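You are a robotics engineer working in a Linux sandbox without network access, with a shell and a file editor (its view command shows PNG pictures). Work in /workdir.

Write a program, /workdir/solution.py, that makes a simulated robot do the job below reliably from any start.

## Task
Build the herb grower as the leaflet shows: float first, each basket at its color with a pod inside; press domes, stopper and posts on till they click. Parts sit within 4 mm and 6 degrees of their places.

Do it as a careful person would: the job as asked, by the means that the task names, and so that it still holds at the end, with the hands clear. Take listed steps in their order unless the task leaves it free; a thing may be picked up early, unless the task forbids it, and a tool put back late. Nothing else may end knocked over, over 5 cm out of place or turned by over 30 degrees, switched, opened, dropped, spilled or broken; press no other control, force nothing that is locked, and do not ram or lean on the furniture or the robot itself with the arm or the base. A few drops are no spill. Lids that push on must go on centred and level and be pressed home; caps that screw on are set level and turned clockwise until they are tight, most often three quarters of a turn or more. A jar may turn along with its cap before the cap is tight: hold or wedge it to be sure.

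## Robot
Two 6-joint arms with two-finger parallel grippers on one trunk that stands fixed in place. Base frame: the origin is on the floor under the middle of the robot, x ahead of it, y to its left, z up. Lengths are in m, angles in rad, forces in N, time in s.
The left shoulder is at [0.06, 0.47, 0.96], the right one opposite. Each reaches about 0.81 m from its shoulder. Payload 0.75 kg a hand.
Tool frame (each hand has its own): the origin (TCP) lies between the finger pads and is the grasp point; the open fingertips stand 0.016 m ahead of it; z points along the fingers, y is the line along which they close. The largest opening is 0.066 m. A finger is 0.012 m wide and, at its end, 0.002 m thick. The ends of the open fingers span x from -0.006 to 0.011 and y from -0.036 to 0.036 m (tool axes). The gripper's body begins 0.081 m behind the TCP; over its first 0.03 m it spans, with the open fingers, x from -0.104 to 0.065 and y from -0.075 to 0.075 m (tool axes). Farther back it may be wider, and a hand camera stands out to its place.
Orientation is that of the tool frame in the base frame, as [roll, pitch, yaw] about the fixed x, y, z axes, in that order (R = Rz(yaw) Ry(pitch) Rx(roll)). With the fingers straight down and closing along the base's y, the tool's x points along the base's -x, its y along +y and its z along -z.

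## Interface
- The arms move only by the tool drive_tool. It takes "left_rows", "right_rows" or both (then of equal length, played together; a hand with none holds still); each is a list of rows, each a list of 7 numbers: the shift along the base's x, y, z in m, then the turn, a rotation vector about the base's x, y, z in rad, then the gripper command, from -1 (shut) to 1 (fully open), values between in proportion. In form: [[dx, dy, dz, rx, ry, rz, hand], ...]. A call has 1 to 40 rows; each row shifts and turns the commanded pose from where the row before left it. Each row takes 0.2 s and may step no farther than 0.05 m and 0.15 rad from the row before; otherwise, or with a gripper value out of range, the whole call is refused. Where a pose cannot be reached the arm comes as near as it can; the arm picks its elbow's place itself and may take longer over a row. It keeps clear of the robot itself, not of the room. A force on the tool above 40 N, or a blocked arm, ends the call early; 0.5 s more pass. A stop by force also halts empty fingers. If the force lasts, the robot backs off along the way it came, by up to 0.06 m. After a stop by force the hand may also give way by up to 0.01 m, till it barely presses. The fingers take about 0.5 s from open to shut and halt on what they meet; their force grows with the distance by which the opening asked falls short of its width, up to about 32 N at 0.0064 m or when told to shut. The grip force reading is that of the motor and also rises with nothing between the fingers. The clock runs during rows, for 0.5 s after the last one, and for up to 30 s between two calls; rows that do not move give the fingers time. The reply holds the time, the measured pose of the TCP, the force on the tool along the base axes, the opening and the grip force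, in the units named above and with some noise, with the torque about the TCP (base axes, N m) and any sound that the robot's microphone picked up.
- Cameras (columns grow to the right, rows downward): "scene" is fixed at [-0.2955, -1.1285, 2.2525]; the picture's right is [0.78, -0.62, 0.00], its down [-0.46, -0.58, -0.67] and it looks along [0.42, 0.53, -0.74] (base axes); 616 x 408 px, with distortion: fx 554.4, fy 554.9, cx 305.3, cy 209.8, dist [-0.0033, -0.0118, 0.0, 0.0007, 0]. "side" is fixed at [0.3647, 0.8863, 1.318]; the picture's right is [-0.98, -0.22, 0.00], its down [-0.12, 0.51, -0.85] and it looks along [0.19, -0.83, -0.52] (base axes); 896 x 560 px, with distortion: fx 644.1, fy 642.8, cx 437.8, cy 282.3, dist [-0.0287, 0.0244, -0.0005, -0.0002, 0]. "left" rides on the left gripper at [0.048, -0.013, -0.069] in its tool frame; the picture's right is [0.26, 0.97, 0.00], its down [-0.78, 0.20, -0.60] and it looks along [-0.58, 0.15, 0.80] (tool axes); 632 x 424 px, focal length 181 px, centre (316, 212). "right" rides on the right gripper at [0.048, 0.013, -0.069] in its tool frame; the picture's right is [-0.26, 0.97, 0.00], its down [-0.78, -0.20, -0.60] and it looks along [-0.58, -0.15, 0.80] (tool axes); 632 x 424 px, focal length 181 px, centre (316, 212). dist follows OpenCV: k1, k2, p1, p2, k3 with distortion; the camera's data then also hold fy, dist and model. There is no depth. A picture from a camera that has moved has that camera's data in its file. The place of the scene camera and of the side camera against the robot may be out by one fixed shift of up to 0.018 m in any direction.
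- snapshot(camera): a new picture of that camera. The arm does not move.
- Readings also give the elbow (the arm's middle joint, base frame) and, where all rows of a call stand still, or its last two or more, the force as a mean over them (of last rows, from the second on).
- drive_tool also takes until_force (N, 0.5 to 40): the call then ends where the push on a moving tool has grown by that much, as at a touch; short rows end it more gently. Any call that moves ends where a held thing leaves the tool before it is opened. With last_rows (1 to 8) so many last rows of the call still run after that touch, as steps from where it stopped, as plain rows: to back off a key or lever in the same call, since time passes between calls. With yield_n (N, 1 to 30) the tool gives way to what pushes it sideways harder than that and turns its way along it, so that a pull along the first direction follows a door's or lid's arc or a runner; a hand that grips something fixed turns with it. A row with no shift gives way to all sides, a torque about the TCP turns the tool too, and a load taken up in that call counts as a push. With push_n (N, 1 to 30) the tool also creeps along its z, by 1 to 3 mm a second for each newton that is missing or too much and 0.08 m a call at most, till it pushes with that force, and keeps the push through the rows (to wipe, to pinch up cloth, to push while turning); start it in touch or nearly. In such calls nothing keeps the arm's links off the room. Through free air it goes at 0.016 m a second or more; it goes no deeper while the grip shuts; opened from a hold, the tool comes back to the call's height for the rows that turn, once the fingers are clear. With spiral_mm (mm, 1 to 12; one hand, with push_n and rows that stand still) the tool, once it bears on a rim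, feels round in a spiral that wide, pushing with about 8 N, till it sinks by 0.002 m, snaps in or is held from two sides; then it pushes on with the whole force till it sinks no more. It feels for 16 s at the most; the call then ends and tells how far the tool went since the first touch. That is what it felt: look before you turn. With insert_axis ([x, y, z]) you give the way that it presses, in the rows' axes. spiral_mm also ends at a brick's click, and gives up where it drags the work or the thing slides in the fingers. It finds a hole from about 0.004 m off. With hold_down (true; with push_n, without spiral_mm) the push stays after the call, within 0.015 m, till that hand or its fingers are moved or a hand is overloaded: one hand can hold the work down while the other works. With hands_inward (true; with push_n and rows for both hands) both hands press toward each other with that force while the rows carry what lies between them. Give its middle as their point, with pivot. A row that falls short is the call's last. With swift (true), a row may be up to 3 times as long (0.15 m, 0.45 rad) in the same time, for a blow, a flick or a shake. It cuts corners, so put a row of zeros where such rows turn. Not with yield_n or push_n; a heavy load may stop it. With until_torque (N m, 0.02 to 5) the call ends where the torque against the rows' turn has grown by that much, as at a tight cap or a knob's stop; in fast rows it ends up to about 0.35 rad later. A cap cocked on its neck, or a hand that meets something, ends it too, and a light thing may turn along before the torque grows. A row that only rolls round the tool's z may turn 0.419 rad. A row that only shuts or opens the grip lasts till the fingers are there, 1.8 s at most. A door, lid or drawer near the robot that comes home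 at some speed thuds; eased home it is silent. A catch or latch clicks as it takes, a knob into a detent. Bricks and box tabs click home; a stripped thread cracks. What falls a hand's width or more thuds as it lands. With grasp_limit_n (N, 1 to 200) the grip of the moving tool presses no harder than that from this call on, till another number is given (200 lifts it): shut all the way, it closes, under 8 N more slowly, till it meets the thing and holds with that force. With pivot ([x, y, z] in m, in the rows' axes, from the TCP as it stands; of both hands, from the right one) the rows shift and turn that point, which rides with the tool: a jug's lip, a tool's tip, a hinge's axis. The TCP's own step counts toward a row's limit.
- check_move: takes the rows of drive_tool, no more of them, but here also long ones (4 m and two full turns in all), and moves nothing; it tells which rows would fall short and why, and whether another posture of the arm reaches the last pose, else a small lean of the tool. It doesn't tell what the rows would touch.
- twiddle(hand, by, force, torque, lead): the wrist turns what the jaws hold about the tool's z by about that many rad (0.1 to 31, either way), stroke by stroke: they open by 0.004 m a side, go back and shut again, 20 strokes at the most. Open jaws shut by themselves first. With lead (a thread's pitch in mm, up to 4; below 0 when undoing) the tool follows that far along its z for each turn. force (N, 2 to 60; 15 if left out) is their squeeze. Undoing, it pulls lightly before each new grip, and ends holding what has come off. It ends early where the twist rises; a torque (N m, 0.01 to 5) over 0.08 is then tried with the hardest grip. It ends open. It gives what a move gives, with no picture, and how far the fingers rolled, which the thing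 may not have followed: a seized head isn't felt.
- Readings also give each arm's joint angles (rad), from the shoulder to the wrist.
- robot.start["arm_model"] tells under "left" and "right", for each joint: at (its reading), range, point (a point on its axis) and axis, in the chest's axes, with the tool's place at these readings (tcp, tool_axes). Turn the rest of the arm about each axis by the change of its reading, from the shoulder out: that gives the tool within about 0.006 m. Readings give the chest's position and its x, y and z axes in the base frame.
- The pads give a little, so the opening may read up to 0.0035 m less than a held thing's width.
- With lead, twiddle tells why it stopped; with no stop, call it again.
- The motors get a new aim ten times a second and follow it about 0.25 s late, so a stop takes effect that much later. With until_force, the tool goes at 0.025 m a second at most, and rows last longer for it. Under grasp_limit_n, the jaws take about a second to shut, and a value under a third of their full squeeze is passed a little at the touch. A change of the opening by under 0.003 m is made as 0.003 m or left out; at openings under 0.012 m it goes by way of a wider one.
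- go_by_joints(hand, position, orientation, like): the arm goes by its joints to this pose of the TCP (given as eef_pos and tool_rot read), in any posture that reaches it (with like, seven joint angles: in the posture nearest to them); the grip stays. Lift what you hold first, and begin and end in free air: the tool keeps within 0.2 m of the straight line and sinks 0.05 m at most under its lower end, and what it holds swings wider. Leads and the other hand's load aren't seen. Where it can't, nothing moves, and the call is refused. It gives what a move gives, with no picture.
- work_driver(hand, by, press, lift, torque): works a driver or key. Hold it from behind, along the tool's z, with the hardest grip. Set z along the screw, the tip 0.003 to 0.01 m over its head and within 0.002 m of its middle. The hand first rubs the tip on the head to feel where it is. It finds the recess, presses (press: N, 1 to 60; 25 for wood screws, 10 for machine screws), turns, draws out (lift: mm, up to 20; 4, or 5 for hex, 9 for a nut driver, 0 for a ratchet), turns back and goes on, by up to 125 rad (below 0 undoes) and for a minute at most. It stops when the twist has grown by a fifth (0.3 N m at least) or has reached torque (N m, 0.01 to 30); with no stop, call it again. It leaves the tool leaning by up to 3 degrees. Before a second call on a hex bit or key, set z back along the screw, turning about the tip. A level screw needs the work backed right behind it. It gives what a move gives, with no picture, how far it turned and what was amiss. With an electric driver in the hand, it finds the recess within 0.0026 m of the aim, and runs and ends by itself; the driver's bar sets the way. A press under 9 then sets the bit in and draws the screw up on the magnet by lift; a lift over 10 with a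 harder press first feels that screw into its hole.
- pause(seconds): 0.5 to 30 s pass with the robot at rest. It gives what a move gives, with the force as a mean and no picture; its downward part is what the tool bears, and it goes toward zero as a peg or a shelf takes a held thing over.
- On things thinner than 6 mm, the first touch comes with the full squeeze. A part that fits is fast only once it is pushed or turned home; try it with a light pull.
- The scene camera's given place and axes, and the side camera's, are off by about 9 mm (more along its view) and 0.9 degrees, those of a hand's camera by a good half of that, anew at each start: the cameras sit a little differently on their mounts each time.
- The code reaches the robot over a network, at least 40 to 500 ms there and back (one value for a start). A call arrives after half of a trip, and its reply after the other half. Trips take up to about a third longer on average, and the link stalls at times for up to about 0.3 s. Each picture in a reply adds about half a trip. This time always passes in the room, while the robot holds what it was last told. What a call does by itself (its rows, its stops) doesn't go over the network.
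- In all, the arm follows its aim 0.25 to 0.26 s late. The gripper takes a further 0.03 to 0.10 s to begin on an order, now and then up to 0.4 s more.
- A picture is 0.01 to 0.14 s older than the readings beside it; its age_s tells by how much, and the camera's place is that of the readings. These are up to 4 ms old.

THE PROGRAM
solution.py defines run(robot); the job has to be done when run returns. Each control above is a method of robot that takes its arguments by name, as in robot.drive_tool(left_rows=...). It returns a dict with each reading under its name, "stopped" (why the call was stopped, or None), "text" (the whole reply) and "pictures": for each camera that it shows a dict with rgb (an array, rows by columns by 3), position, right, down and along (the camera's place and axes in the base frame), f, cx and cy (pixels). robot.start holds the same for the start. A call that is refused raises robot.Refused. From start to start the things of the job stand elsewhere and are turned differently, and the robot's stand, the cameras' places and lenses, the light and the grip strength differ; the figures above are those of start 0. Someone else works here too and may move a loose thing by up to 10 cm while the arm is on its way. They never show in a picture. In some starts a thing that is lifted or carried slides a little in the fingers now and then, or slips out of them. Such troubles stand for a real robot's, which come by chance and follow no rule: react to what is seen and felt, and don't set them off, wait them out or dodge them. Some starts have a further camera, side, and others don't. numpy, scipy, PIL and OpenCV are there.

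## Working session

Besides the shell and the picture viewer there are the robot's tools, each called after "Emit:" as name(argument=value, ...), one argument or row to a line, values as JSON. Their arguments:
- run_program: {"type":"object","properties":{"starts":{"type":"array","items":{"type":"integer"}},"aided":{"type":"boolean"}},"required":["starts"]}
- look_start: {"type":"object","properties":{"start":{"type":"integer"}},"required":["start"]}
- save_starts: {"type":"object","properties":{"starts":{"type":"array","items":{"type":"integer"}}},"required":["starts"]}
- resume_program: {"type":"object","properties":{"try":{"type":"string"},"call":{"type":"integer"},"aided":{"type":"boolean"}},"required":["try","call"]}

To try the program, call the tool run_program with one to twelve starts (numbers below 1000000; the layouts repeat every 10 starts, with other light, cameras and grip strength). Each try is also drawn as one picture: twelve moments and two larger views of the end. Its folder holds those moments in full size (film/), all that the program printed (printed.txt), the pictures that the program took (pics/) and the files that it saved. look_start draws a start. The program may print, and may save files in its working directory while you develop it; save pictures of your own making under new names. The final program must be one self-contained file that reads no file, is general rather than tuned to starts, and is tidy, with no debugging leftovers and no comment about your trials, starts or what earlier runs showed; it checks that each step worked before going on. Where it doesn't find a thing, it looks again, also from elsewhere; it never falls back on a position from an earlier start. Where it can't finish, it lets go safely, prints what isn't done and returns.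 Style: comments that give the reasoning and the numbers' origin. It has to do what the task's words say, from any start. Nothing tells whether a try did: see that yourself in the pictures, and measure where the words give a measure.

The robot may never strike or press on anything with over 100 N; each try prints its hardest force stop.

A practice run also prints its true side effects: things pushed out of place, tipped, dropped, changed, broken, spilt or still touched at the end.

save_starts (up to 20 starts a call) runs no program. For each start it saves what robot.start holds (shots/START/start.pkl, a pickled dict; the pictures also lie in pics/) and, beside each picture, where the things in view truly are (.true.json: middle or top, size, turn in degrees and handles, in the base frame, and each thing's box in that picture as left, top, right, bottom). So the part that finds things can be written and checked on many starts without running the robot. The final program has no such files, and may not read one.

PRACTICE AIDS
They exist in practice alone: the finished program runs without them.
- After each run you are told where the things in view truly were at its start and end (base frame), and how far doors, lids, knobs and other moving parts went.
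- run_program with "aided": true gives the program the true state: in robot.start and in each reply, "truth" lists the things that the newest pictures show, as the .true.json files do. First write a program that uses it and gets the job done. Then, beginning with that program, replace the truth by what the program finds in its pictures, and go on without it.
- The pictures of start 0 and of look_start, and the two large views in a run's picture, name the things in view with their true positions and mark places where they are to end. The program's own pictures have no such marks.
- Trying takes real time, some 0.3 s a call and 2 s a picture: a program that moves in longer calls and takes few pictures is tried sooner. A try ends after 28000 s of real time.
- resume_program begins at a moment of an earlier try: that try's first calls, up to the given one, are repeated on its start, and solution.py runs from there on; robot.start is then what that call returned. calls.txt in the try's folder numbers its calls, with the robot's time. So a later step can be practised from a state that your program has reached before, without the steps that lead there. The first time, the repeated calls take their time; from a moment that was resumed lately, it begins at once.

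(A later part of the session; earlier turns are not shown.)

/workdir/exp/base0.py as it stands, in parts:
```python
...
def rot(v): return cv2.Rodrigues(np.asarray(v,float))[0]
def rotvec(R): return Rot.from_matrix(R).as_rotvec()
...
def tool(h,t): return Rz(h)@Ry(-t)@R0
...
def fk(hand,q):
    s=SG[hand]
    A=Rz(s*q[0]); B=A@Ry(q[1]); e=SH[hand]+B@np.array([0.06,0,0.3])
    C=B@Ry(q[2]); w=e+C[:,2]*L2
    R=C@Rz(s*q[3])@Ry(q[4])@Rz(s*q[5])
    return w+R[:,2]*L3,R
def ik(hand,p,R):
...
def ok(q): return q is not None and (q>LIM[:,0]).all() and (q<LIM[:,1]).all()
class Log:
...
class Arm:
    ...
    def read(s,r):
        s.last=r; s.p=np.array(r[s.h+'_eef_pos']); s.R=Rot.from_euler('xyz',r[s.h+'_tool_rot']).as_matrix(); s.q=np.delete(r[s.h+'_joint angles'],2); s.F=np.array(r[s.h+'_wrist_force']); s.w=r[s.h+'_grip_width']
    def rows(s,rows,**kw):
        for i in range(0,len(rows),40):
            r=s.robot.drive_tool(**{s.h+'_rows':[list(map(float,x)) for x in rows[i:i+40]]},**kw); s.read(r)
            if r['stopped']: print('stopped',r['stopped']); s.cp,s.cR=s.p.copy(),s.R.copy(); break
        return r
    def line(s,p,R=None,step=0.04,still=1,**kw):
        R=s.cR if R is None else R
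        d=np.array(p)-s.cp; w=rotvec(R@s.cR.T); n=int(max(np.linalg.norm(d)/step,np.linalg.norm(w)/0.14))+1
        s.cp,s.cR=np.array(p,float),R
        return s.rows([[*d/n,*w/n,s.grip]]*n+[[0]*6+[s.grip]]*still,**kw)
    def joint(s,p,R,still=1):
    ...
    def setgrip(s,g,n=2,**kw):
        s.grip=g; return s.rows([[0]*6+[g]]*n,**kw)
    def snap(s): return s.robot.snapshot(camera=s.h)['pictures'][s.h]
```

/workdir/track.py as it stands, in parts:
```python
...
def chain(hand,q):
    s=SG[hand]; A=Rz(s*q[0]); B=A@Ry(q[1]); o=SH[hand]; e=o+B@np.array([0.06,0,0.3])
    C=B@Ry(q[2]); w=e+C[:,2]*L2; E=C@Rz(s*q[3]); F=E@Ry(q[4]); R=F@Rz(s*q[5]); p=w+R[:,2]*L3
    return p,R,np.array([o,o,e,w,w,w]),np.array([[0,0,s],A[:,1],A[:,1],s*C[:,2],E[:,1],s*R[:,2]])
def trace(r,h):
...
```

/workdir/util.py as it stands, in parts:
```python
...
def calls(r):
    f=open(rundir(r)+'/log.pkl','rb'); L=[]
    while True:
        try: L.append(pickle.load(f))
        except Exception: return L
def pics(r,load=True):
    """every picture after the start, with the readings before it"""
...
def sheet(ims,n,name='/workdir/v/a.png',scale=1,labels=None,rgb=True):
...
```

View /workdir/v/a.png

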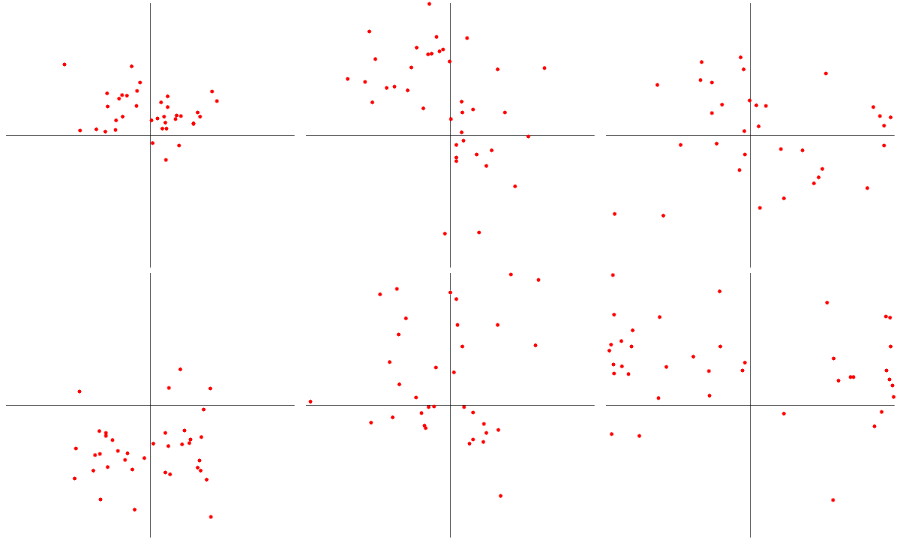

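```bash
cd /workdir; cat > exp/e2.py <<'E'
def run(robot):
    robot=Log(robot); out=open('out.txt','w')
    h='right'; a=Arm(robot,h); p=np.array([0.5,-0.2,0.95]); R=tool(0.4,0.3)
    def say(s):
        qc=ik(h,a.cp,a.cR)
        print(s.ljust(14),np.round((a.p-a.cp)*1000,1),np.round((ik(h,a.p,a.R)-qc)*1000,1),a.last.get(h+'_mean force',a.F),a.last['time_s'],file=out)
    a.rows([[0]*6+[1]]); say('start')
    a.joint(p,R); say('arrive')
    for k in range(3): a.read(robot.pause(seconds=3)); say('pause3')
    for ax in range(3):
        for s in(1,-1):
            for step in(0.04,0.003):
                d=np.eye(3)[ax]*0.03*s
                a.line(p+d); a.line(p,step=step); say(f'from {"xyz"[ax]}{s} {step}')
    for k in range(6): a.line(a.cp-[0,0,0.002]); say('down2')
    for k in range(6): a.line(a.cp+[0,0,0.002]); say('up2')
    for amp,n,hold in((0.02,8,1),(0.02,8,2),(0.03,16,1)):
      for d in([0.03,0,0.03],[0,-0.03,-0.03]):
        a.line(p+d); a.line(p); say('before')
        q=ik(h,p,R); A=np.array([.5,1,-1,1,1,1])*amp
        Q=[q]+[q+A*(1-k/n)*(-1)**k for k in range(n) for _ in range(hold)]+[q,q]
        P=[fk(h,x) for x in Q]
        a.rows([[*(b[0]-c[0]),*rotvec(b[1]@c[1].T),1] for c,b in zip(P,P[1:])]); say(f'dither {n} {hold}')
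    a.line(p+[0.03,0,0.03]); a.line(p); say('before')
    a.setgrip(0); say('grip'); a.setgrip(1); say('grip')
    a.line(p,tool(0.9,0.3)); a.line(p,R); say('from yaw+')
    a.line(p,tool(-0.1,0.3)); a.line(p,R); say('from yaw-')
    a.line(p,tool(0.4,0.6)); a.line(p,R); say('from t+')
    a.line(p,tool(0.4,0.0)); a.line(p,R); say('from t-')
E
cat exp/base0.py exp/e2.py > solution.py
```

```text
(no output)
```

Emit:
run_program(
  starts=[0],
)

```text
start 0: the program ran to its end; ended at 133 s after 71 calls; force stops 0; side effects: none; picture: runs/004_start0/film.png
truly, at the start (base frame, m): stoneware trough middle [0.559, 0.074, 0.773], turned 27.0 degrees; level float middle [0.561, -0.13, 0.79], turned -98.0 degrees; planting deck middle [0.571, 0.437, 0.761], turned 0.0 degrees; green seed basket middle [0.665, -0.387, 0.769], turned -19.0 degrees; peat pod middle [0.457, -0.257, 0.771], turned -90.0 degrees; purple seed basket middle [0.457, -0.327, 0.781], turned -90.0 degrees; peat pod middle [0.533, -0.257, 0.771], turned -90.0 degrees; yellow seed basket middle [0.769, -0.345, 0.758], turned -129.0 degrees; peat pod middle [0.581, -0.26, 0.771], turned 80.0 degrees; red seed basket middle [0.533, -0.327, 0.781], turned -90.0 degrees; peat pod middle [0.685, -0.257, 0.771], turned -90.0 degrees; lamp bar middle [0.571, 0.33, 0.768], turned 0.0 degrees; humidity dome middle [0.457, -0.19, 0.764], turned -90.0 degrees; humidity dome middle [0.533, -0.19, 0.764], turned -90.0 degrees; humidity dome middle [0.609, -0.19, 0.764], turned -90.0 degrees; humidity dome middle [0.719, -0.176, 0.764], turned 108.0 degrees
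truly, at the end (base frame, m): stoneware trough middle [0.559, 0.074, 0.773], turned 27.0 degrees; level float middle [0.561, -0.13, 0.79], turned -98.0 degrees; planting deck middle [0.571, 0.437, 0.761], turned 0.0 degrees; green seed basket middle [0.665, -0.387, 0.769], turned -19.0 degrees; peat pod middle [0.457, -0.257, 0.771], turned -90.0 degrees; purple seed basket middle [0.457, -0.327, 0.781], turned -90.0 degrees; peat pod middle [0.533, -0.257, 0.771], turned -90.0 degrees; yellow seed basket middle [0.769, -0.345, 0.758], turned -129.0 degrees; peat pod middle [0.581, -0.26, 0.771], turned 80.0 degrees; red seed basket middle [0.533, -0.327, 0.781], turned -90.0 degrees; peat pod middle [0.685, -0.257, 0.771], turned -90.0 degrees; lamp bar middle [0.571, 0.33, 0.768], turned 0.0 degrees; humidity dome middle [0.457, -0.19, 0.764], turned -90.0 degrees; humidity dome middle [0.533, -0.19, 0.764], turned -90.0 degrees; humidity dome middle [0.609, -0.19, 0.764], turned -90.0 degrees; humidity dome middle [0.719, -0.176, 0.764], turned 108.0 degrees
```

```bash
cd /workdir; cat runs/004*/out.txt
```

```text
start          [0.3 0.1 0. ] [ 0.8  0.4 -0.5  0.   0.1  0.8] [-0.55, 0.62, -0.56] 0.9
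arrive         [-3.1  0.   2.8] [  9.9 -10.6   7.5 -19.9   4.6  18.1] [1.4 1.5 5.1] 5.3
pause3         [-3.  -0.3  1.8] [  9.5  -8.7   7.6 -20.5   4.8  18.2] [0.75, 0.48, 4.36] 9.1
pause3         [-3.3 -0.4  0.9] [  9.6  -7.8   8.9 -20.1   4.6  18.1] [-0.24, -0.02, 3.38] 12.9
pause3         [-3.2 -0.8  0.2] [  8.7  -7.7  11.  -20.    2.2  17.4] [-0.79, -0.6, 2.89] 16.7
from x1 0.04   [ -1.7  -0.9 -12. ] [  6.8  20.6   4.2 -19.6   3.   16.4] [14.9 10.1 -0.4] 19.1
from x1 0.003  [  0.2  -1.9 -11.9] [  2.4  23.8  -1.3 -17.2   4.8   7.9] [14.2  8.8  0.1] 23.5
from x-1 0.04  [-2.9 -2.4 -2.7] [  5.6  -4.1  14.5 -19.7   0.1  12.8] [-12.4  -8.   -2.9] 25.9
from x-1 0.003 [-4.2 -0.6 -2.9] [ 10.4  -4.4  15.6 -21.   -0.4  17.1] [-12.3  -7.   -2.5] 30.4
from y1 0.04   [ -1.3  -0.8 -11.5] [  6.7  21.4   1.1 -20.    5.3  14.5] [14.1  9.1 -0.4] 32.8
from y1 0.003  [ -1.7   1.1 -11.8] [ 10.4  23.9  -1.9 -20.5   5.9  16.3] [14.   9.9  0.3] 37.1
from y-1 0.04  [-2.6  0.3 -2.5] [  8.7   1.5   4.7 -16.3   4.7   8.9] [-11.7  -7.3  -3. ] 39.6
from y-1 0.003 [-1.9 -3.2 -3.2] [  1.9  -2.7  13.9 -15.6  -1.6   5.1] [-11.   -7.9  -3. ] 44.0
from z1 0.04   [-0.5 -1.9  0.4] [  3.4  -2.9   3.1 -17.9   3.9  10.1] [3.4 2.1 4.4] 46.5
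from z1 0.003  [-0.4 -1.6  1.5] [  2.8  -2.7  -1.2 -14.7   8.5   6.6] [3.  1.9 4.9] 50.9
from z-1 0.04  [ -2.6  -3.2 -16.3] [  4.3  23.6  12.7 -20.6   0.8  15.2] [ 1.9  0.6 -7.8] 53.3
from z-1 0.003 [ -2.5  -2.8 -16.1] [  4.7  24.3  10.8 -20.1   1.8  13.2] [ 0.4  0.8 -7.5] 57.7
down2          [ -2.6  -2.9 -13.5] [  4.8  20.4   8.5 -20.4   6.2  13.2] [ 3.2  2.3 -3.8] 58.9
down2          [ -1.8  -2.5 -10.9] [  4.2  17.9   4.4 -19.2   7.5  12.7] [ 5.4  3.8 -1.2] 60.1
down2          [-0.9 -1.4 -8.3] [  5.1  15.8   0.  -19.4   6.9  12.5] [10.3  6.2 -0.3] 61.3
down2          [-0.1 -0.9 -6.2] [  5.5  14.1  -3.7 -20.9   7.4  14.6] [9.3 6.3 2.8] 62.5
down2          [ 0.  -1.1 -5.2] [  4.2  11.7  -3.  -18.3   6.5  11. ] [8.6 5.8 2.6] 63.8
down2          [-0.2 -0.7 -3.9] [  5.3   9.5  -3.6 -19.1   7.5  12.4] [6.4 5.6 2.1] 65.0
up2            [-0.5 -0.8 -6.2] [  5.5  10.8   2.5 -19.4   0.2  13.1] [ 4.2  2.1 -1.2] 66.1
up2            [-0.9 -1.4 -8.2] [  5.3  14.1   3.  -20.3   2.7  13.5] [ 3.3  1.8 -1.7] 67.3
up2            [ -1.1  -1.5 -10.1] [  5.4  15.1   7.9 -20.6  -3.3  14. ] [ 5.5  3.2 -2. ] 68.6
up2            [ -2.7  -2.5 -12.5] [  5.3  16.4  12.5 -20.1  -0.   14.7] [-1.8 -0.4 -4.7] 69.8
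up2            [ -3.1  -2.8 -13.5] [  4.9  17.2  14.1 -19.    0.4  12.8] [-1.7 -1.5 -6.1] 71.0
up2            [ -2.6  -2.6 -13.9] [  4.7  19.2  12.3 -18.8   0.2  12.4] [-1.5 -0.9 -7.2] 72.2
before         [ -0.6  -0.4 -11.7] [  5.9  24.   -2.3 -17.6   5.7   9.5] [14.9  9.2  0.3] 75.0
dither 8 1     [ -2.   -0.3 -11.1] [  7.5  18.5   4.7 -17.6   2.2  15. ] [ 8.9  5.7 -1.3] 77.9
before         [-3.1 -2.4 -6.4] [  4.    2.3  15.8 -14.1  -1.5   7.7] [-8.2 -4.7 -3.7] 80.7
dither 8 1     [-1.6 -1.2 -5.7] [  6.2   7.3   5.8 -19.5   2.5  15.2] [ 0.3  1.  -0.6] 83.5
before         [ -0.6  -0.8 -11.5] [  5.4  22.6  -0.6 -18.4   4.5  11.4] [15.  10.   0.1] 86.4
dither 8 2     [-2.2 -1.5 -7.5] [  8.    9.6   7.7 -24.3   3.2  17.7] [-1.  -0.9 -0.3] 90.9
before         [-3.2 -1.4 -6.7] [  8.    5.2  12.  -20.8   1.6  15. ] [-8.1 -6.1 -3.7] 93.7
dither 8 2     [-1.5 -1.3 -6.2] [  4.9   8.8   4.8 -16.3   3.5  12.3] [7.3 3.6 1.8] 98.1
before         [ -0.2  -1.6 -11. ] [  2.8  22.3  -2.  -15.6   6.8   9.2] [14.3 10.3 -0.4] 100.9
dither 16 1    [-1.5 -1.1 -9. ] [  6.4  15.    3.7 -19.7   4.1  13.8] [ 2.   2.6 -2.5] 105.3
before         [-2.3 -2.9 -5.8] [  2.5   4.4  10.  -14.5   4.3   7.2] [-9.3 -5.9 -3.1] 108.1
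dither 16 1    [-1.7 -1.4 -7.2] [  6.4  10.    6.2 -20.7   2.7  18.1] [-0.8  0.2 -1.5] 112.6
before         [ -1.4  -1.1 -10.8] [  5.1  20.8  -0.7 -16.1   9.2  12.6] [14.6  8.4 -0.5] 115.4
grip           [ -1.3  -1.9 -11.5] [  5.8  19.8   3.8 -22.7   4.8  17. ] [14.85, 9.26, 0.05] 116.8
grip           [ -0.4  -1.3 -11.1] [  5.9  18.8   5.3 -23.3  -2.7  17.6] [3.7, 2.29, 1.35] 119.0
from yaw+      [ -1.8  -2.9 -11.6] [  3.2  17.5   7.4 -18.    4.6  12. ] [ 5.4  3.4 -2.2] 122.6
from yaw-      [ -1.1  -0.2 -10.9] [  8.6  19.8   2.6 -23.5   1.1  20.1] [14.2 10.3  0.2] 126.3
from t+        [-3.8 -0.9 -2.2] [  9.7  -3.7  11.9 -21.3   3.7  19.2] [-12.3  -7.7  -3.4] 129.5
from t-        [ -0.4  -1.9 -10.8] [  2.8  19.9   1.6 -16.4   3.7  10.7] [15.2  9.1  0.2] 132.7
```

```bash
cd /workdir; python3 - <<'E'
from track import *
T=trace(4,'right')[1:]
for j in range(6):
    e=np.array([t['q'][j]-t['Q'][-1,j] for t in T]); g=np.array([t['g'][j] for t in T]); tau=np.array([t['tau'][j] for t in T])
    A2=np.c_[np.ones(len(e)),tau]; x2=np.linalg.lstsq(A2,e,rcond=None)[0]
    print(j,'| ~1,tau',x2*1000,np.std(A2@x2-e)*1000,'std e',e.std()*1000, 'tau range',tau.min(),tau.max(),'g',g.min(),g.max())
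for t in T[:34]: print(np.round((t['q']-t['Q'][-1])*1000,1),np.round(t['tau'],2),np.round((t['Q'][-1]-t['Q'][0])*1000),t['rep']['right_ft_torque'])
E
```

```text
0 | ~1,tau [6.7244 0.8373] 2.3589230604865024 std e 2.3729554575533074 tau range -0.81675000593401 0.7246958380855175 g 0.0 0.0
1 | ~1,tau [9.3704 1.5602] 11.453005717930116 std e 11.669843021667925 tau range -2.8265652455141637 3.6742278530241594 g 6.697964469140642 8.252102795009673
2 | ~1,tau [6.5646 2.0485] 4.039077237766836 std e 8.027086089082834 tau range -4.62842412552621 4.853539961185698 g 3.7497552573450728 4.023390714535514
3 | ~1,tau [-19.2358   6.4058] 3.0094217140199384 std e 3.090988204716141 tau range -0.22191751302580176 0.2561523891138025 g -0.07520302838942994 0.1593510811165006
4 | ~1,tau [ 3.7304 -1.4567] 3.7695540481355283 std e 4.806637935570037 tau range -3.13432387014805 3.2054917737593223 g -0.0034997853169604445 0.40095243921545043
5 | ~1,tau [ 15.5721 -37.172 ] 4.494353731539566 std e 4.668544272720929 tau range -0.08693722360414645 0.09212853603936448 g -5.712369725346384e-17 8.588295083066276e-17
[ 10.3  -9.6   6.6 -20.5   5.9  19. ] [ 0.26 -2.32 -1.98  0.13 -0.36  0.03] [1409.  361.   21.  -58. -690. 1028.] [-0.08, 0.33, -0.02]
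[ 10.3  -8.6   8.6 -20.5   3.9  19. ] [-0.03 -1.98 -1.48  0.01 -0.15  0.04] [0. 0. 0. 0. 0. 0.] [-0.1, 0.26, -0.04]
[ 10.3  -8.6   9.6 -20.5   3.9  19. ] [ 0.06 -1.53 -0.92  0.07  0.05  0.01] [0. 0. 0. 0. 0. 0.] [-0.03, 0.22, 0.0]
[ 10.3  -6.6   9.6 -20.5   3.9  19. ] [-0.06 -1.28 -0.55  0.04  0.22  0.02] [0. 0. 0. 0. 0. 0.] [-0.03, 0.21, -0.01]
[  7.7  -9.   25.  -24.4  -4.4  25.7] [-0.12  1.32  4.58 -0.02  2.79 -0.04] [ -33.   88. -142.   13.   52.  -41.] [0.09, -0.35, 0.03]
[  7.3  21.4   2.6 -20.5   3.9  18. ] [ 0.39  0.14 -4.47  0.09 -3.12  0.04] [ 33. -88. 142. -13. -52.  41.] [-0.11, 0.32, -0.04]
[  7.7  -6.   21.  -24.4  -4.4  25.7] [-0.02  1.2   4.42  0.03  2.75 -0.01] [ -33.   88. -142.   13.   52.  -41.] [0.07, -0.31, 0.0]
[  3.3  24.4  -4.4 -16.5   7.9   9. ] [ 0.02 -0.08 -4.26 -0.02 -2.88  0.05] [ 33. -88. 142. -13. -52.  41.] [-0.12, 0.32, -0.05]
[  7.   23.8  -6.2 -15.8  10.9  10. ] [ 0.39  0.06 -4.18  0.08 -2.74  0.04] [ 37. -81. 126. -15. -42.  46.] [-0.13, 0.31, -0.05]
[  7.3  -3.6  13.6 -20.5   0.9  16. ] [-0.14  1.35  4.65 -0.01  2.66 -0.05] [ -37.   81. -126.   15.   42.  -46.] [0.09, -0.33, 0.04]
[  7.   20.8  -2.2 -15.8  10.9  10. ] [ 0.4   0.14 -4.38  0.04 -2.91  0.01] [ 37. -81. 126. -15. -42.  46.] [-0.15, 0.3, -0.02]
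[ 10.3  -4.6  15.6 -20.5   0.9  18. ] [ 0.31  1.17  4.37  0.17  2.54 -0.04] [ -37.   81. -126.   15.   42.  -46.] [0.12, -0.28, 0.05]
[ 10.1  -3.1  12.6 -18.1   1.   10.8] [-0.31  1.12  3.78  0.16  2.23  0.05] [ 53.  57. -92. -16.  38.  57.] [0.28, -0.18, 0.01]
[  7.3  21.4  -0.4 -20.5   7.9  18. ] [ 0.16  0.11 -4.19 -0.14 -2.94 -0.  ] [-53. -57.  92.  16. -38. -57.] [-0.22, 0.17, -0.04]
[ 10.1  -1.1  12.6 -16.1  -1.   10.8] [-0.37  1.11  4.55  0.13  2.84 -0.  ] [ 53.  57. -92. -16.  38.  57.] [0.25, -0.15, 0.06]
[ 12.3  24.4  -4.4 -20.5   8.9  19. ] [ 0.53 -0.14 -4.4  -0.08 -2.94 -0.05] [-53. -57.  92.  16. -38. -57.] [-0.31, 0.25, -0.01]
[  8.4  25.1  -6.5 -21.4   8.9  20.4] [ 0.06  0.12 -4.14 -0.22 -2.79 -0.09] [-57. -51.  79.  19. -31. -63.] [-0.26, 0.21, 0.04]
[  9.3   2.4   4.6 -16.5   5.9  11. ] [-0.06  1.4   4.41  0.23  2.48  0.08] [ 57.  51. -79. -19.  31.  63.] [0.26, -0.22, -0.03]
[  6.4  25.1  -8.5 -21.4  10.9  18.4] [-0.27 -0.14 -4.32 -0.21 -2.8   0.03] [-57. -51.  79.  19. -31. -63.] [-0.21, 0.27, -0.06]
[  3.3  -1.6  11.6 -16.5   0.9   9. ] [-0.53  1.39  4.35  0.06  2.44  0.05] [ 57.  51. -79. -19.  31.  63.] [0.26, -0.22, 0.0]
[  3.3  20.   14.  -19.3   0.   14.8] [-0.58  3.25  2.22 -0.2   0.17 -0.  ] [  0. -22. -68.   3.  90.  -6.] [0.08, -0.29, 0.0]
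[  3.3  -3.6   1.6 -16.5   5.9  11. ] [-0.02 -2.02 -2.31  0.02 -0.73  0.04] [  0.  22.  68.  -3. -90.   6.] [-0.07, 0.29, -0.03]
[  3.3  20.   19.  -19.3   0.   14.8] [ 0.17  3.05  1.72  0.06 -0.17 -0.02] [  0. -22. -68.   3.  90.  -6.] [0.12, -0.32, 0.02]
[  3.3  -3.6  -0.4 -16.5   8.9  11. ] [ 0.   -2.24 -2.33 -0.   -0.65  0.03] [  0.  22.  68.  -3. -90.   6.] [-0.11, 0.3, -0.03]
[  5.3  -5.6  -1.1 -18.    8.4  12.7] [-0.5  -2.06 -1.89 -0.14 -0.37  0.02] [  0.  30.  57.  -4. -86.   6.] [-0.12, 0.34, -0.02]
[  5.3  23.4  11.6 -20.5   2.9  18. ] [-0.19  3.67  1.83 -0.1  -0.25 -0.05] [  0. -30. -57.   4.  86.  -6.] [0.07, -0.28, 0.05]
[  5.3  -6.6   1.9 -18.    6.4  12.7] [-0.04 -2.83 -2.44 -0.04 -0.52  0.02] [  0.  30.  57.  -4. -86.   6.] [-0.12, 0.29, -0.02]
[  5.3  23.4  11.6 -20.5   2.9  16. ] [ 0.26  3.5   2.    0.1  -0.1  -0.01] [  0. -30. -57.   4.  86.  -6.] [0.12, -0.31, 0.02]
[  5.3  21.6   7.5 -20.3   8.8  15.6] [ 0.16  1.95  0.3  -0.01 -0.46 -0.04] [ 0.  2.  4. -0. -6.  0.] [-0.12, 0.05, 0.01]
[  5.3  17.8   3.4 -20.1   8.7  15.2] [ 0.19  0.79 -1.08 -0.02 -0.87 -0.01] [ 0.  2.  4. -0. -6.  0.] [-0.24, 0.25, -0.03]
[  5.3  16.   -0.6 -19.9   7.5  14.8] [-0.06  0.17 -2.91 -0.12 -1.98 -0.01] [ 0.  2.  4. -0. -6.  0.] [-0.19, 0.25, -0.02]
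[  5.3  14.1  -4.6 -19.6   8.3  14.4] [ 0.25 -1.38 -3.72 -0.04 -1.97 -0.01] [ 0.  2.  4. -0. -6.  0.] [-0.19, 0.28, -0.02]
[  5.3  12.3  -3.5 -19.4   9.1  13.9] [ 0.24 -1.3  -3.47 -0.07 -1.83 -0.03] [ 0.  2.  4. -0. -6.  0.] [-0.19, 0.24, 0.0]
[  5.3  10.3  -5.4 -19.2   9.9  13.5] [ 0.72 -0.96 -2.72  0.12 -1.4  -0.01] [ 0.  2.  4. -0. -6.  0.] [-0.21, 0.27, -0.02]
```

```bash
cd /workdir; python3 - <<'E'
from track import *
T=trace(4,'right')
t=T[1]; rows=np.array(t['kw']['right_rows']); print(len(rows), rows[0],rows[-2])
R_start=T[0]['cR']; print('compose vs sum',rotvec(rot(rows[:,3:6].sum(0))@R_start@t['cR'].T)*1000)
for t in T[:8]:
    R=Rot.from_euler('xyz',t['rep']['right_tool_rot']).as_matrix(); print(rotvec(R@t['cR'].T)*1000,(t['rep']['right_eef_pos']-t['cp'])*1000)
T=trace(3,'right')
for t in T[6:30]:
    print(np.round((t['q']-t['Q'][-1])*1000),np.sign(t['Q'][-3]-t['Q'][-4]),np.round(t['q'],2),np.round(t['g'],2))
E
```

```text
18 [ 0.0288  0.013  -0.0082 -0.0156 -0.0102  0.0221  1.    ] [-0.0142  0.0405 -0.009   0.023  -0.0109  0.028   1.    ]
compose vs sum [-9.7846 22.66   19.4192]
[ 0.2115  0.3031 -1.7733] [-0.3467  0.3087  0.1953]
[-11.4755  -6.7353  -4.3627] [-3.7471  0.2082  2.9955]
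[-13.1405  -5.2696  -4.6451] [-3.6471 -0.0918  1.9955]
[-13.9265  -3.4306  -4.631 ] [-3.9471 -0.1918  1.0955]
[-13.9265  -3.4306  -4.631 ] [-3.8471 -0.5918  0.3955]
[-16.8703  -1.3607 -12.1961] [-4.5471 -2.7918 -2.7045]
[-26.102   15.2991  -5.6118] [ -2.3471  -0.6918 -11.8045]
[-16.8703  -1.3607 -12.1961] [-4.1471 -2.1918 -3.3045]Traceback (most recent call last):
  File "<stdin>", line 9, in <module>
IndexError: index -4 is out of bounds for axis 0 with size 3
```

```bash
cd /workdir; python3 - <<'E'
from track import *
for h,sl in(('right',slice(0,32)),('left',slice(0,17))):
  T=trace(3,h)
  for t in T[sl]:
    if len(t['Q'])>3: print(str(np.round((t['q']-t['Q'][-1])*1000).astype(int)).ljust(28),''.join('+' if x>0 else '-' for x in t['Q'][-3]-t['Q'][-4]),np.round(t['q'],2),np.round(t['g'][1:5],2),len(t['Q']))
  print()
E
```

```text
[ 11  22 -21 -16  24  11]    +-+--+ [ 0.52 -0.02  1.65 -0.12  1.36  0.54] [5.02 3.94 0.09 0.12] 15
[   2   63 -116  -13   71  -26] ++--++ [ 0.63  0.95  0.33 -0.4   1.78  1.27] [9.47 3.71 0.29 0.07] 14
[ 12  21  -3 -18   6  21]    --++-- [ 0.31  0.35  1.46 -0.03  1.33  0.44] [7.   3.72 0.02 0.  ] 12
[ 3  4 10 -8 -1 11]          ++-+-- [ 0.82  0.34  1.47  0.16  1.08 -0.55] [ 7.17  3.92 -0.11  0.2 ] 17
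[ 19  12  -9 -20  32  25]    --+--+ [ 0.62 -0.14  2.29 -0.73  0.49  1.05] [3.99 3.64 0.21 0.23] 17
[-7 -9 15 10 -7 -8]          ++-++- [ 0.85  0.44  1.49 -0.19  1.25 -1.29] [ 7.31  3.54  0.13 -0.04] 23
[ 2 -7 22 -1 -6 -2]          -+-+-+ [ 0.37  0.5   1.41  0.3   1.02 -0.97] [ 7.83  3.77 -0.19  0.14] 14
[ 11  24 -18  -7  29   5]    +-+-++ [ 0.69 -0.05  1.97 -0.6   1.17  1.52] [ 4.6   3.68  0.38 -0.01] 24
[  5   0  14 -21  -1  18]    ++-++- [ 0.82  0.71  1.08 -0.04  1.28  0.25] [8.77 3.8  0.03 0.06] 15
[  8  36 -20 -13  22   7]    --+-++ [ 0.4   0.54  1.14 -0.26  1.37  1.13] [8.12 3.87 0.2  0.06] 15
[  3  20   8 -11  -2  16]    +-++-- [ 0.59  0.52  1.25  0.14  0.99 -0.34] [ 8.18  4.05 -0.09  0.29] 18
[  4   6   1 -14  16   7]    ++--++ [ 0.61  0.63  1.19 -0.36  1.13  1.05] [8.51 3.88 0.25 0.13] 15
[  4  -3  15 -10  -5  11]    -+-++- [ 0.21  0.69  0.76  0.11  1.5  -0.54] [ 8.84  3.95 -0.09  0.15] 17
[  5  19   5 -29   1  28]    +-+--+ [ 0.26  0.45  1.62 -0.01  0.57 -0.01] [7.54 3.72 0.   0.37] 11
[ 12  27  -5 -19  17  13]    ---+++ [0.14 0.33 1.56 0.16 1.45 0.81] [ 6.64  3.48 -0.12 -0.16] 15
[  9   7  -2 -17  24  16]    ++---- [ 0.69  0.5   1.29 -0.2   1.09  0.57] [8.   3.94 0.13 0.2 ] 13
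[  5 -14  44 -11 -25  11]    -+-++- [ 0.48  0.96  0.51  0.1   1.41 -0.4 ] [ 9.79  4.01 -0.08  0.21] 12
[  8  15   5 -11  -3  12]    --++-- [ 0.38  0.28  1.65  0.13  0.95 -0.44] [ 6.69  3.8  -0.08  0.21] 13
[  5   1   6 -14  10  10]    ++---+ [ 0.66  0.34  1.43 -0.19  0.88  0.35] [7.34 4.14 0.11 0.37] 10
[  1  -6  18   5 -10   9]    -+-++- [ 0.03  0.42  1.35  0.68  1.33 -1.57] [ 7.44  3.82 -0.47 -0.01] 20
[  5   9 -10 -10  31   2]    ++--++ [ 0.7   0.68  1.1  -0.15  1.38  1.54] [ 8.57  3.72  0.11 -0.02] 29
[  9  29 -15 -12  31   9]    +-+--- [ 0.76  0.3   1.68 -0.52  1.03  1.34] [6.63 3.65 0.31 0.05] 9
[ 11   7  -4 -31   2  36]    --++-- [ 0.39 -0.08  2.11  0.27  0.56 -0.46] [ 4.6   3.86 -0.1   0.4 ] 19
[  8   6  -3 -18  22  16]    ++--++ [ 0.58  0.52  1.36 -0.33  1.09  1.04] [7.93 3.8  0.22 0.12] 16
[  2  -5  20  -7 -11   9]    ++-++- [ 0.79  0.86  0.74  0.14  1.32 -0.58] [ 9.5   4.   -0.11  0.17] 19
[ -2  13   8   4 -10   3]    +-+-+- [ 0.8   0.56  1.34 -0.2   1.44 -0.79] [ 7.81  3.46  0.15 -0.16] 9

[ -5  12 -12  14   7  -4]    --+--- [ 0.51 -0.04  1.66 -0.09  1.35  0.52] [4.97 3.95 0.07 0.13] 8
[-11  -1 -21  18  31 -12]    -+++-- [ 0.18  0.04  1.74  0.09  1.27 -0.67] [ 5.28  3.81 -0.07  0.07] 13
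[  3 -12  22  11  -4  -4]    ++---+ [ 1.    0.55  1.12 -0.15  1.21  0.52] [8.28 4.02 0.11 0.21] 14
[ -3  10  -4  17   6 -15]    --+--+ [ 0.14  0.09  1.66 -0.22  1.14  0.71] [5.76 3.97 0.15 0.2 ] 16
[  6 -17  27 -12 -16  -2]    ++-+++ [ 0.62  0.48  1.09 -0.07  1.56  1.32] [7.77 3.84 0.05 0.02] 11
[ -8   6 -16  21  22  -4]    ++--+- [ 0.74  0.54  1.03 -0.15  1.76 -0.76] [ 7.91  3.67  0.11 -0.15] 24
[ 4  2 16 -6 -3 -7]          -+---+ [ 0.19  0.54  1.05 -0.2   1.54  1.44] [8.08 3.83 0.16 0.01] 29
[ 5 19  4 -8 -9  7]          +-+++- [ 0.51  0.49  1.05 -0.17  1.59  1.41] [7.82 3.83 0.13 0.01] 8
[ -6  29 -49  10  51  21]    -+-+-- [ 0.15  0.73  0.69  0.42  1.63 -1.25] [ 8.89  3.84 -0.32  0.08] 26
[  0 -18  25   2 -15  -4]    +++--+ [ 0.26  0.76  0.78 -0.66  1.42  1.32] [9.12 3.97 0.48 0.12] 26
[ -10   94 -139    2   86   90] ++-++- [ 0.4   0.97  0.27  0.45  1.9  -1.32] [ 9.4   3.6  -0.31  0.03] 30
```

```bash
cd /workdir; cat > servofit.py <<'E'
from track import *
from scipy.optimize import least_squares
def grav(h,q):
    tp,R,O,Ax=chain(h,q); ms=[(1,(O[1]+O[2])/2,0.8),(2,(O[2]+O[3])/2,0.8),(5,tp-0.11*R[:,2],0.9)]
    return np.array([sum(np.cross(c-O[j],[0,0,-9.81*m])@Ax[j] for k,c,m in ms if k>=j) for j in range(6)])
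def prep(r,h,stop=None):
    L=calls(r); s=L[0][2]; cp,cR=fk(h,np.delete(s['arm_model'][h]['at'],2)); out=[]
    for n,kw,rep in L[1:stop]:
        if h+'_rows' not in kw: continue
        if any('out of reach' in k for k in rep): break
        P=[]
        for row in kw[h+'_rows']: cp=cp+row[:3]; cR=rot(row[3:6])@cR; P.append((cp,cR))
        q=np.delete(rep[h+'_joint angles'],2); tp,R,O,Ax=chain(h,q); F=np.array(rep.get(h+'_mean force',rep[h+'_wrist_force']))
        out.append(dict(P=P,q=q,g=grav(h,q),F=F,tw=np.array([np.cross(O[5]-O[j],F)@Ax[j] for j in range(3)]),M=Ax[3:]@rep[h+'_ft_torque'],Q=np.array([ik(h,*p) for p in P])))
    return out,np.delete(s['arm_model'][h]['at'],2)
if __name__=='__main__':
  for r,h in((4,'right'),(3,'right'),(3,'left')):
    T,q0=prep(r,h); T=[t for t in T if t['q'][2]>0.45]
    def err(x): return np.array([t['q']-ik(h,t['P'][-1][0]+x[:3],t['P'][-1][1]@rot(x[3:6])) for t in T])
    G=np.array([t['g'] for t in T]); TW=np.array([np.r_[t['tw'],t['M']] for t in T])
    def res(x):
        e=err(x); return np.r_[((e-x[6:12]*G-x[12:18]*TW)/0.002).ravel(),x/0.1, (q0-ik(h,fk(h,q0)[0]+x[:3],fk(h,q0)[1]@rot(x[3:6]))-x[6:12]*grav(h,q0))/0.002]
    s=least_squares(res,np.zeros(18),loss='soft_l1'); x=s.x
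    print(r,h,'off',x[:6]*1000,'sag',x[6:12]*1000,'1/kp',x[12:18]*1000,'rms',s.fun[:6*len(T)].reshape(-1,6).std(0)*2)
    if r==3 and h=='right':
        e=err(x)-x[6:12]*G
        for t,a in zip(T,e):
            if len(t['Q'])>4: print(str(np.round(a*1000).astype(int)).ljust(28),np.round((t['Q'][-3]-t['Q'][-4])*1000),np.round(t['tw'],2),np.round(t['M'],2),np.round(t['g'][1:5],1))
E
python3 servofit.py
```

```text
4 right off [-1.7703 -0.9099  3.09   13.4251 -3.0753 -0.3237] sag [ -0.       1.8967  -0.0044 -13.2952  -0.5134  -0.    ] 1/kp [  2.3042   5.814    4.6067  21.0731  10.8171 -60.3869] rms [2.2804 3.2766 3.7174 2.3848 2.6601 3.644 ]Traceback (most recent call last):
  File "/workdir/servofit.py", line 23, in <module>
    s=least_squares(res,np.zeros(18),loss='soft_l1'); x=s.x
    return func(*args, **kwargs)
    result = trf(vector_fun.fun, vector_fun.jac, x0, f0, J0, lb, ub, ftol, xtol,
                 gtol, max_nfev, x_scale, loss_function, tr_solver,
                 tr_options.copy(), verbose, callback=callback_wrapped)
    return trf_no_bounds(
        fun, jac, x0, f0, J0, ftol, xtol, gtol, max_nfev, x_scale,
        loss_function, tr_solver, tr_options, verbose, callback=callback)
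    f_new = fun(x_new)
    self._update_fun()
    ~~~~~~~~~~~~~~~~^^
    self.f = self.fun_wrapped(xp_copy(self.x))
             ~~~~~~~~~~~~~~~~^^^^^^^^^^^^^^^^^
    return np.atleast_1d(self.fun(x))
                         ~~~~~~~~^^^
    return self.f(x, *self.args, **self.kwargs)
           ~~~~~~^^^^^^^^^^^^^^^^^^^^^^^^^^^^^^
  File "/workdir/servofit.py", line 22, in res
    e=err(x); return np.r_[((e-x[6:12]*G-x[12:18]*TW)/0.002).ravel(),x/0.1, (q0-ik(h,fk(h,q0)[0]+x[:3],fk(h,q0)[1]@rot(x[3:6]))-x[6:12]*grav(h,q0))/0.002]
  File "/workdir/servofit.py", line 19, in err
    def err(x): return np.array([t['q']-ik(h,t['P'][-1][0]+x[:3],t['P'][-1][1]@rot(x[3:6])) for t in T])
                                 ~~~~~~^~~~~~~~~~~~~~~~~~~~~~~~~~~~~~~~~~~~~~~~~~~~~~~~~~~~
TypeError: unsupported operand type(s) for -: 'float' and 'NoneType'
```

```bash
cd /workdir; cat > exp/e3.py <<'E'
def run(robot):
    robot=Log(robot)
    a=Arm(robot,'left'); b=Arm(robot,'right')
    a.line(a.cp+[0,0,0.03]); p=np.array([0.43,0.55,1.04])
    for hd in (0.22,0.22+np.pi/2,0.22-np.pi/2):
        a.joint(p,tool(hd,0)); robot.snapshot(camera='side'); a.snap()
    # square on to the side camera, tilted so that its view is along the tool's x or y
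    c=robot.start['pictures']['side']; al=np.array(c['along']); dn=np.array(c['down']); rt=np.array(c['right'])
    p=np.array(c['position'])+al*0.42+dn*0.11
    for x in (rt,-rt,al,-al):
        R=np.c_[x,np.cross(dn,x),dn]; u,_,v=np.linalg.svd(R); R=u@v
        print(ik('left',p,R))
        if ok(ik('left',p,R)):
            a.joint(p,R); robot.snapshot(camera='side'); a.snap()
            a.setgrip(-0.2); robot.snapshot(camera='side'); a.setgrip(1)
    # close looks at the parts
    a.joint(np.array([0.40,0.30,1.03]),tool(0,0.1)); a.snap()
    for p,hd,t in (([0.42,0.10,0.93],-0.3,0.2),([0.41,0.02,0.84],-0.5,0.25),([0.47,0.06,0.85],0.3,0.15),([0.55,0.09,0.86],0.2,0.35),([0.62,0.13,0.85],0.,0.55),([0.60,0.11,0.85],0.5,0.6),([0.42,0.10,0.93],-0.3,0.2),([0.40,0.20,1.0],0,0.1),([0.40,0.42,1.0],0,0.1),
                    ([0.45,0.42,0.83],0,0),([0.52,0.43,0.82],0,0),([0.6,0.44,0.82],0,0.2),([0.66,0.44,0.82],0,0.35),([0.55,0.44,0.84],-0.6,0.1),([0.55,0.44,0.86],-1.4,0.1),([0.40,0.42,1.0],0,0.1)):
        if ok(ik('left',np.array(p),tool(hd,t))) and ik('left',np.array(p),tool(hd,t))[2]>0.45: a.line(np.array(p),tool(hd,t)); a.snap()
        else: print('skip',p)
    b.joint(np.array([0.40,-0.3,1.0]),tool(0,0.1)); b.snap()
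    for p,hd,t in (([0.45,-0.3,0.87],0,0.1),([0.46,-0.325,0.845],0,0.),([0.53,-0.325,0.845],0.6,0.),([0.53,-0.25,0.835],0.,0.1),([0.46,-0.19,0.825],0.,0.),([0.46,-0.16,0.825],1.,0.),([0.44,-0.08,0.83],1.0,0.1),([0.44,-0.08,0.88],1.0,0.1),([0.55,-0.15,0.88],0.8,0.3),([0.66,-0.25,0.87],0.3,0.5),([0.72,-0.34,0.87],0.2,0.65),([0.66,-0.41,0.85],0.,0.4),([0.5,-0.3,0.95],0,0.1)):
        if ok(ik('right',np.array(p),tool(hd,t))) and ik('right',np.array(p),tool(hd,t))[2]>0.45: b.line(np.array(p),tool(hd,t)); b.snap()
        else: print('skip',p)
E
cat exp/base0.py exp/e3.py > solution.py
```

```text
(no output)
```

Emit:
run_program(
  starts=[0],
  aided=true,
)

```text
start 0: the program ran to its end; ended at 137 s after 95 calls; force stops 0; side effects: none; picture: runs/005_start0/film.png
truly, at the start (base frame, m): stoneware trough middle [0.559, 0.074, 0.773], turned 27.0 degrees; level float middle [0.561, -0.13, 0.79], turned -98.0 degrees; planting deck middle [0.571, 0.437, 0.761], turned 0.0 degrees; green seed basket middle [0.665, -0.387, 0.769], turned -19.0 degrees; peat pod middle [0.457, -0.257, 0.771], turned -90.0 degrees; purple seed basket middle [0.457, -0.327, 0.781], turned -90.0 degrees; peat pod middle [0.533, -0.257, 0.771], turned -90.0 degrees; yellow seed basket middle [0.769, -0.345, 0.758], turned -129.0 degrees; peat pod middle [0.581, -0.26, 0.771], turned 80.0 degrees; red seed basket middle [0.533, -0.327, 0.781], turned -90.0 degrees; peat pod middle [0.685, -0.257, 0.771], turned -90.0 degrees; lamp bar middle [0.571, 0.33, 0.768], turned 0.0 degrees; humidity dome middle [0.457, -0.19, 0.764], turned -90.0 degrees; humidity dome middle [0.533, -0.19, 0.764], turned -90.0 degrees; humidity dome middle [0.609, -0.19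, 0.764], turned -90.0 degrees; humidity dome middle [0.719, -0.176, 0.764], turned 108.0 degrees
truly, at the end (base frame, m): stoneware trough middle [0.559, 0.074, 0.773], turned 27.0 degrees; level float middle [0.561, -0.13, 0.79], turned -98.0 degrees; planting deck middle [0.571, 0.437, 0.761], turned 0.0 degrees; green seed basket middle [0.665, -0.387, 0.769], turned -19.0 degrees; peat pod middle [0.457, -0.257, 0.771], turned -90.0 degrees; purple seed basket middle [0.457, -0.327, 0.781], turned -90.0 degrees; peat pod middle [0.533, -0.257, 0.771], turned -90.0 degrees; yellow seed basket middle [0.769, -0.345, 0.758], turned -129.0 degrees; peat pod middle [0.581, -0.26, 0.771], turned 80.0 degrees; red seed basket middle [0.533, -0.327, 0.781], turned -90.0 degrees; peat pod middle [0.685, -0.257, 0.771], turned -90.0 degrees; lamp bar middle [0.571, 0.33, 0.768], turned 0.0 degrees; humidity dome middle [0.457, -0.19, 0.764], turned -90.0 degrees; humidity dome middle [0.533, -0.19, 0.764], turned -90.0 degrees; humidity dome middle [0.609, -0.19, 0.764], turned -90.0 degrees; humidity dome middle [0.719, -0.176, 0.764], turned 108.0 degrees
[-0.05449594  0.1481251   1.67015782 -0.54747438  1.44657597  0.27159587]
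[-0.05449594  0.1481251   1.67015782 -0.54747438  1.44657597 -2.86999678]
[-0.05449166  0.14810593  1.67018517 -0.54748651  1.44654169  1.84235379]
[-0.05449166  0.14810593  1.67018517 -0.54748651  1.44654169 -1.29923886]
skip [0.6, 0.11, 0.85]
```

```bash
cd /workdir; python3 -c "
from util import *
P=pics(5); print([(i,p['cam']) for i,p in enumerate(P)])
S=[p for p in P if p['cam']=='side']
g=lambda im:(255*(im/255.)**0.55).astype(np.uint8)
sheet([g(p['rgb'][:,120:760]) for p in S[:3]+S[3::2]],3,labels=range(20))
"
```

```text
[(0, 'side'), (1, 'left'), (2, 'side'), (3, 'left'), (4, 'side'), (5, 'left'), (6, 'side'), (7, 'left'), (8, 'side'), (9, 'side'), (10, 'left'), (11, 'side'), (12, 'side'), (13, 'left'), (14, 'side'), (15, 'side'), (16, 'left'), (17, 'side'), (18, 'left'), (19, 'left'), (20, 'left'), (21, 'left'), (22, 'left'), (23, 'left'), (24, 'left'), (25, 'left'), (26, 'left'), (27, 'left'), (28, 'left'), (29, 'left'), (30, 'left'), (31, 'left'), (32, 'left'), (33, 'left'), (34, 'right'), (35, 'right'), (36, 'right'), (37, 'right'), (38, 'right'), (39, 'right'), (40, 'right'), (41, 'right'), (42, 'right'), (43, 'right'), (44, 'right'), (45, 'right'), (46, 'right'), (47, 'right')]
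```

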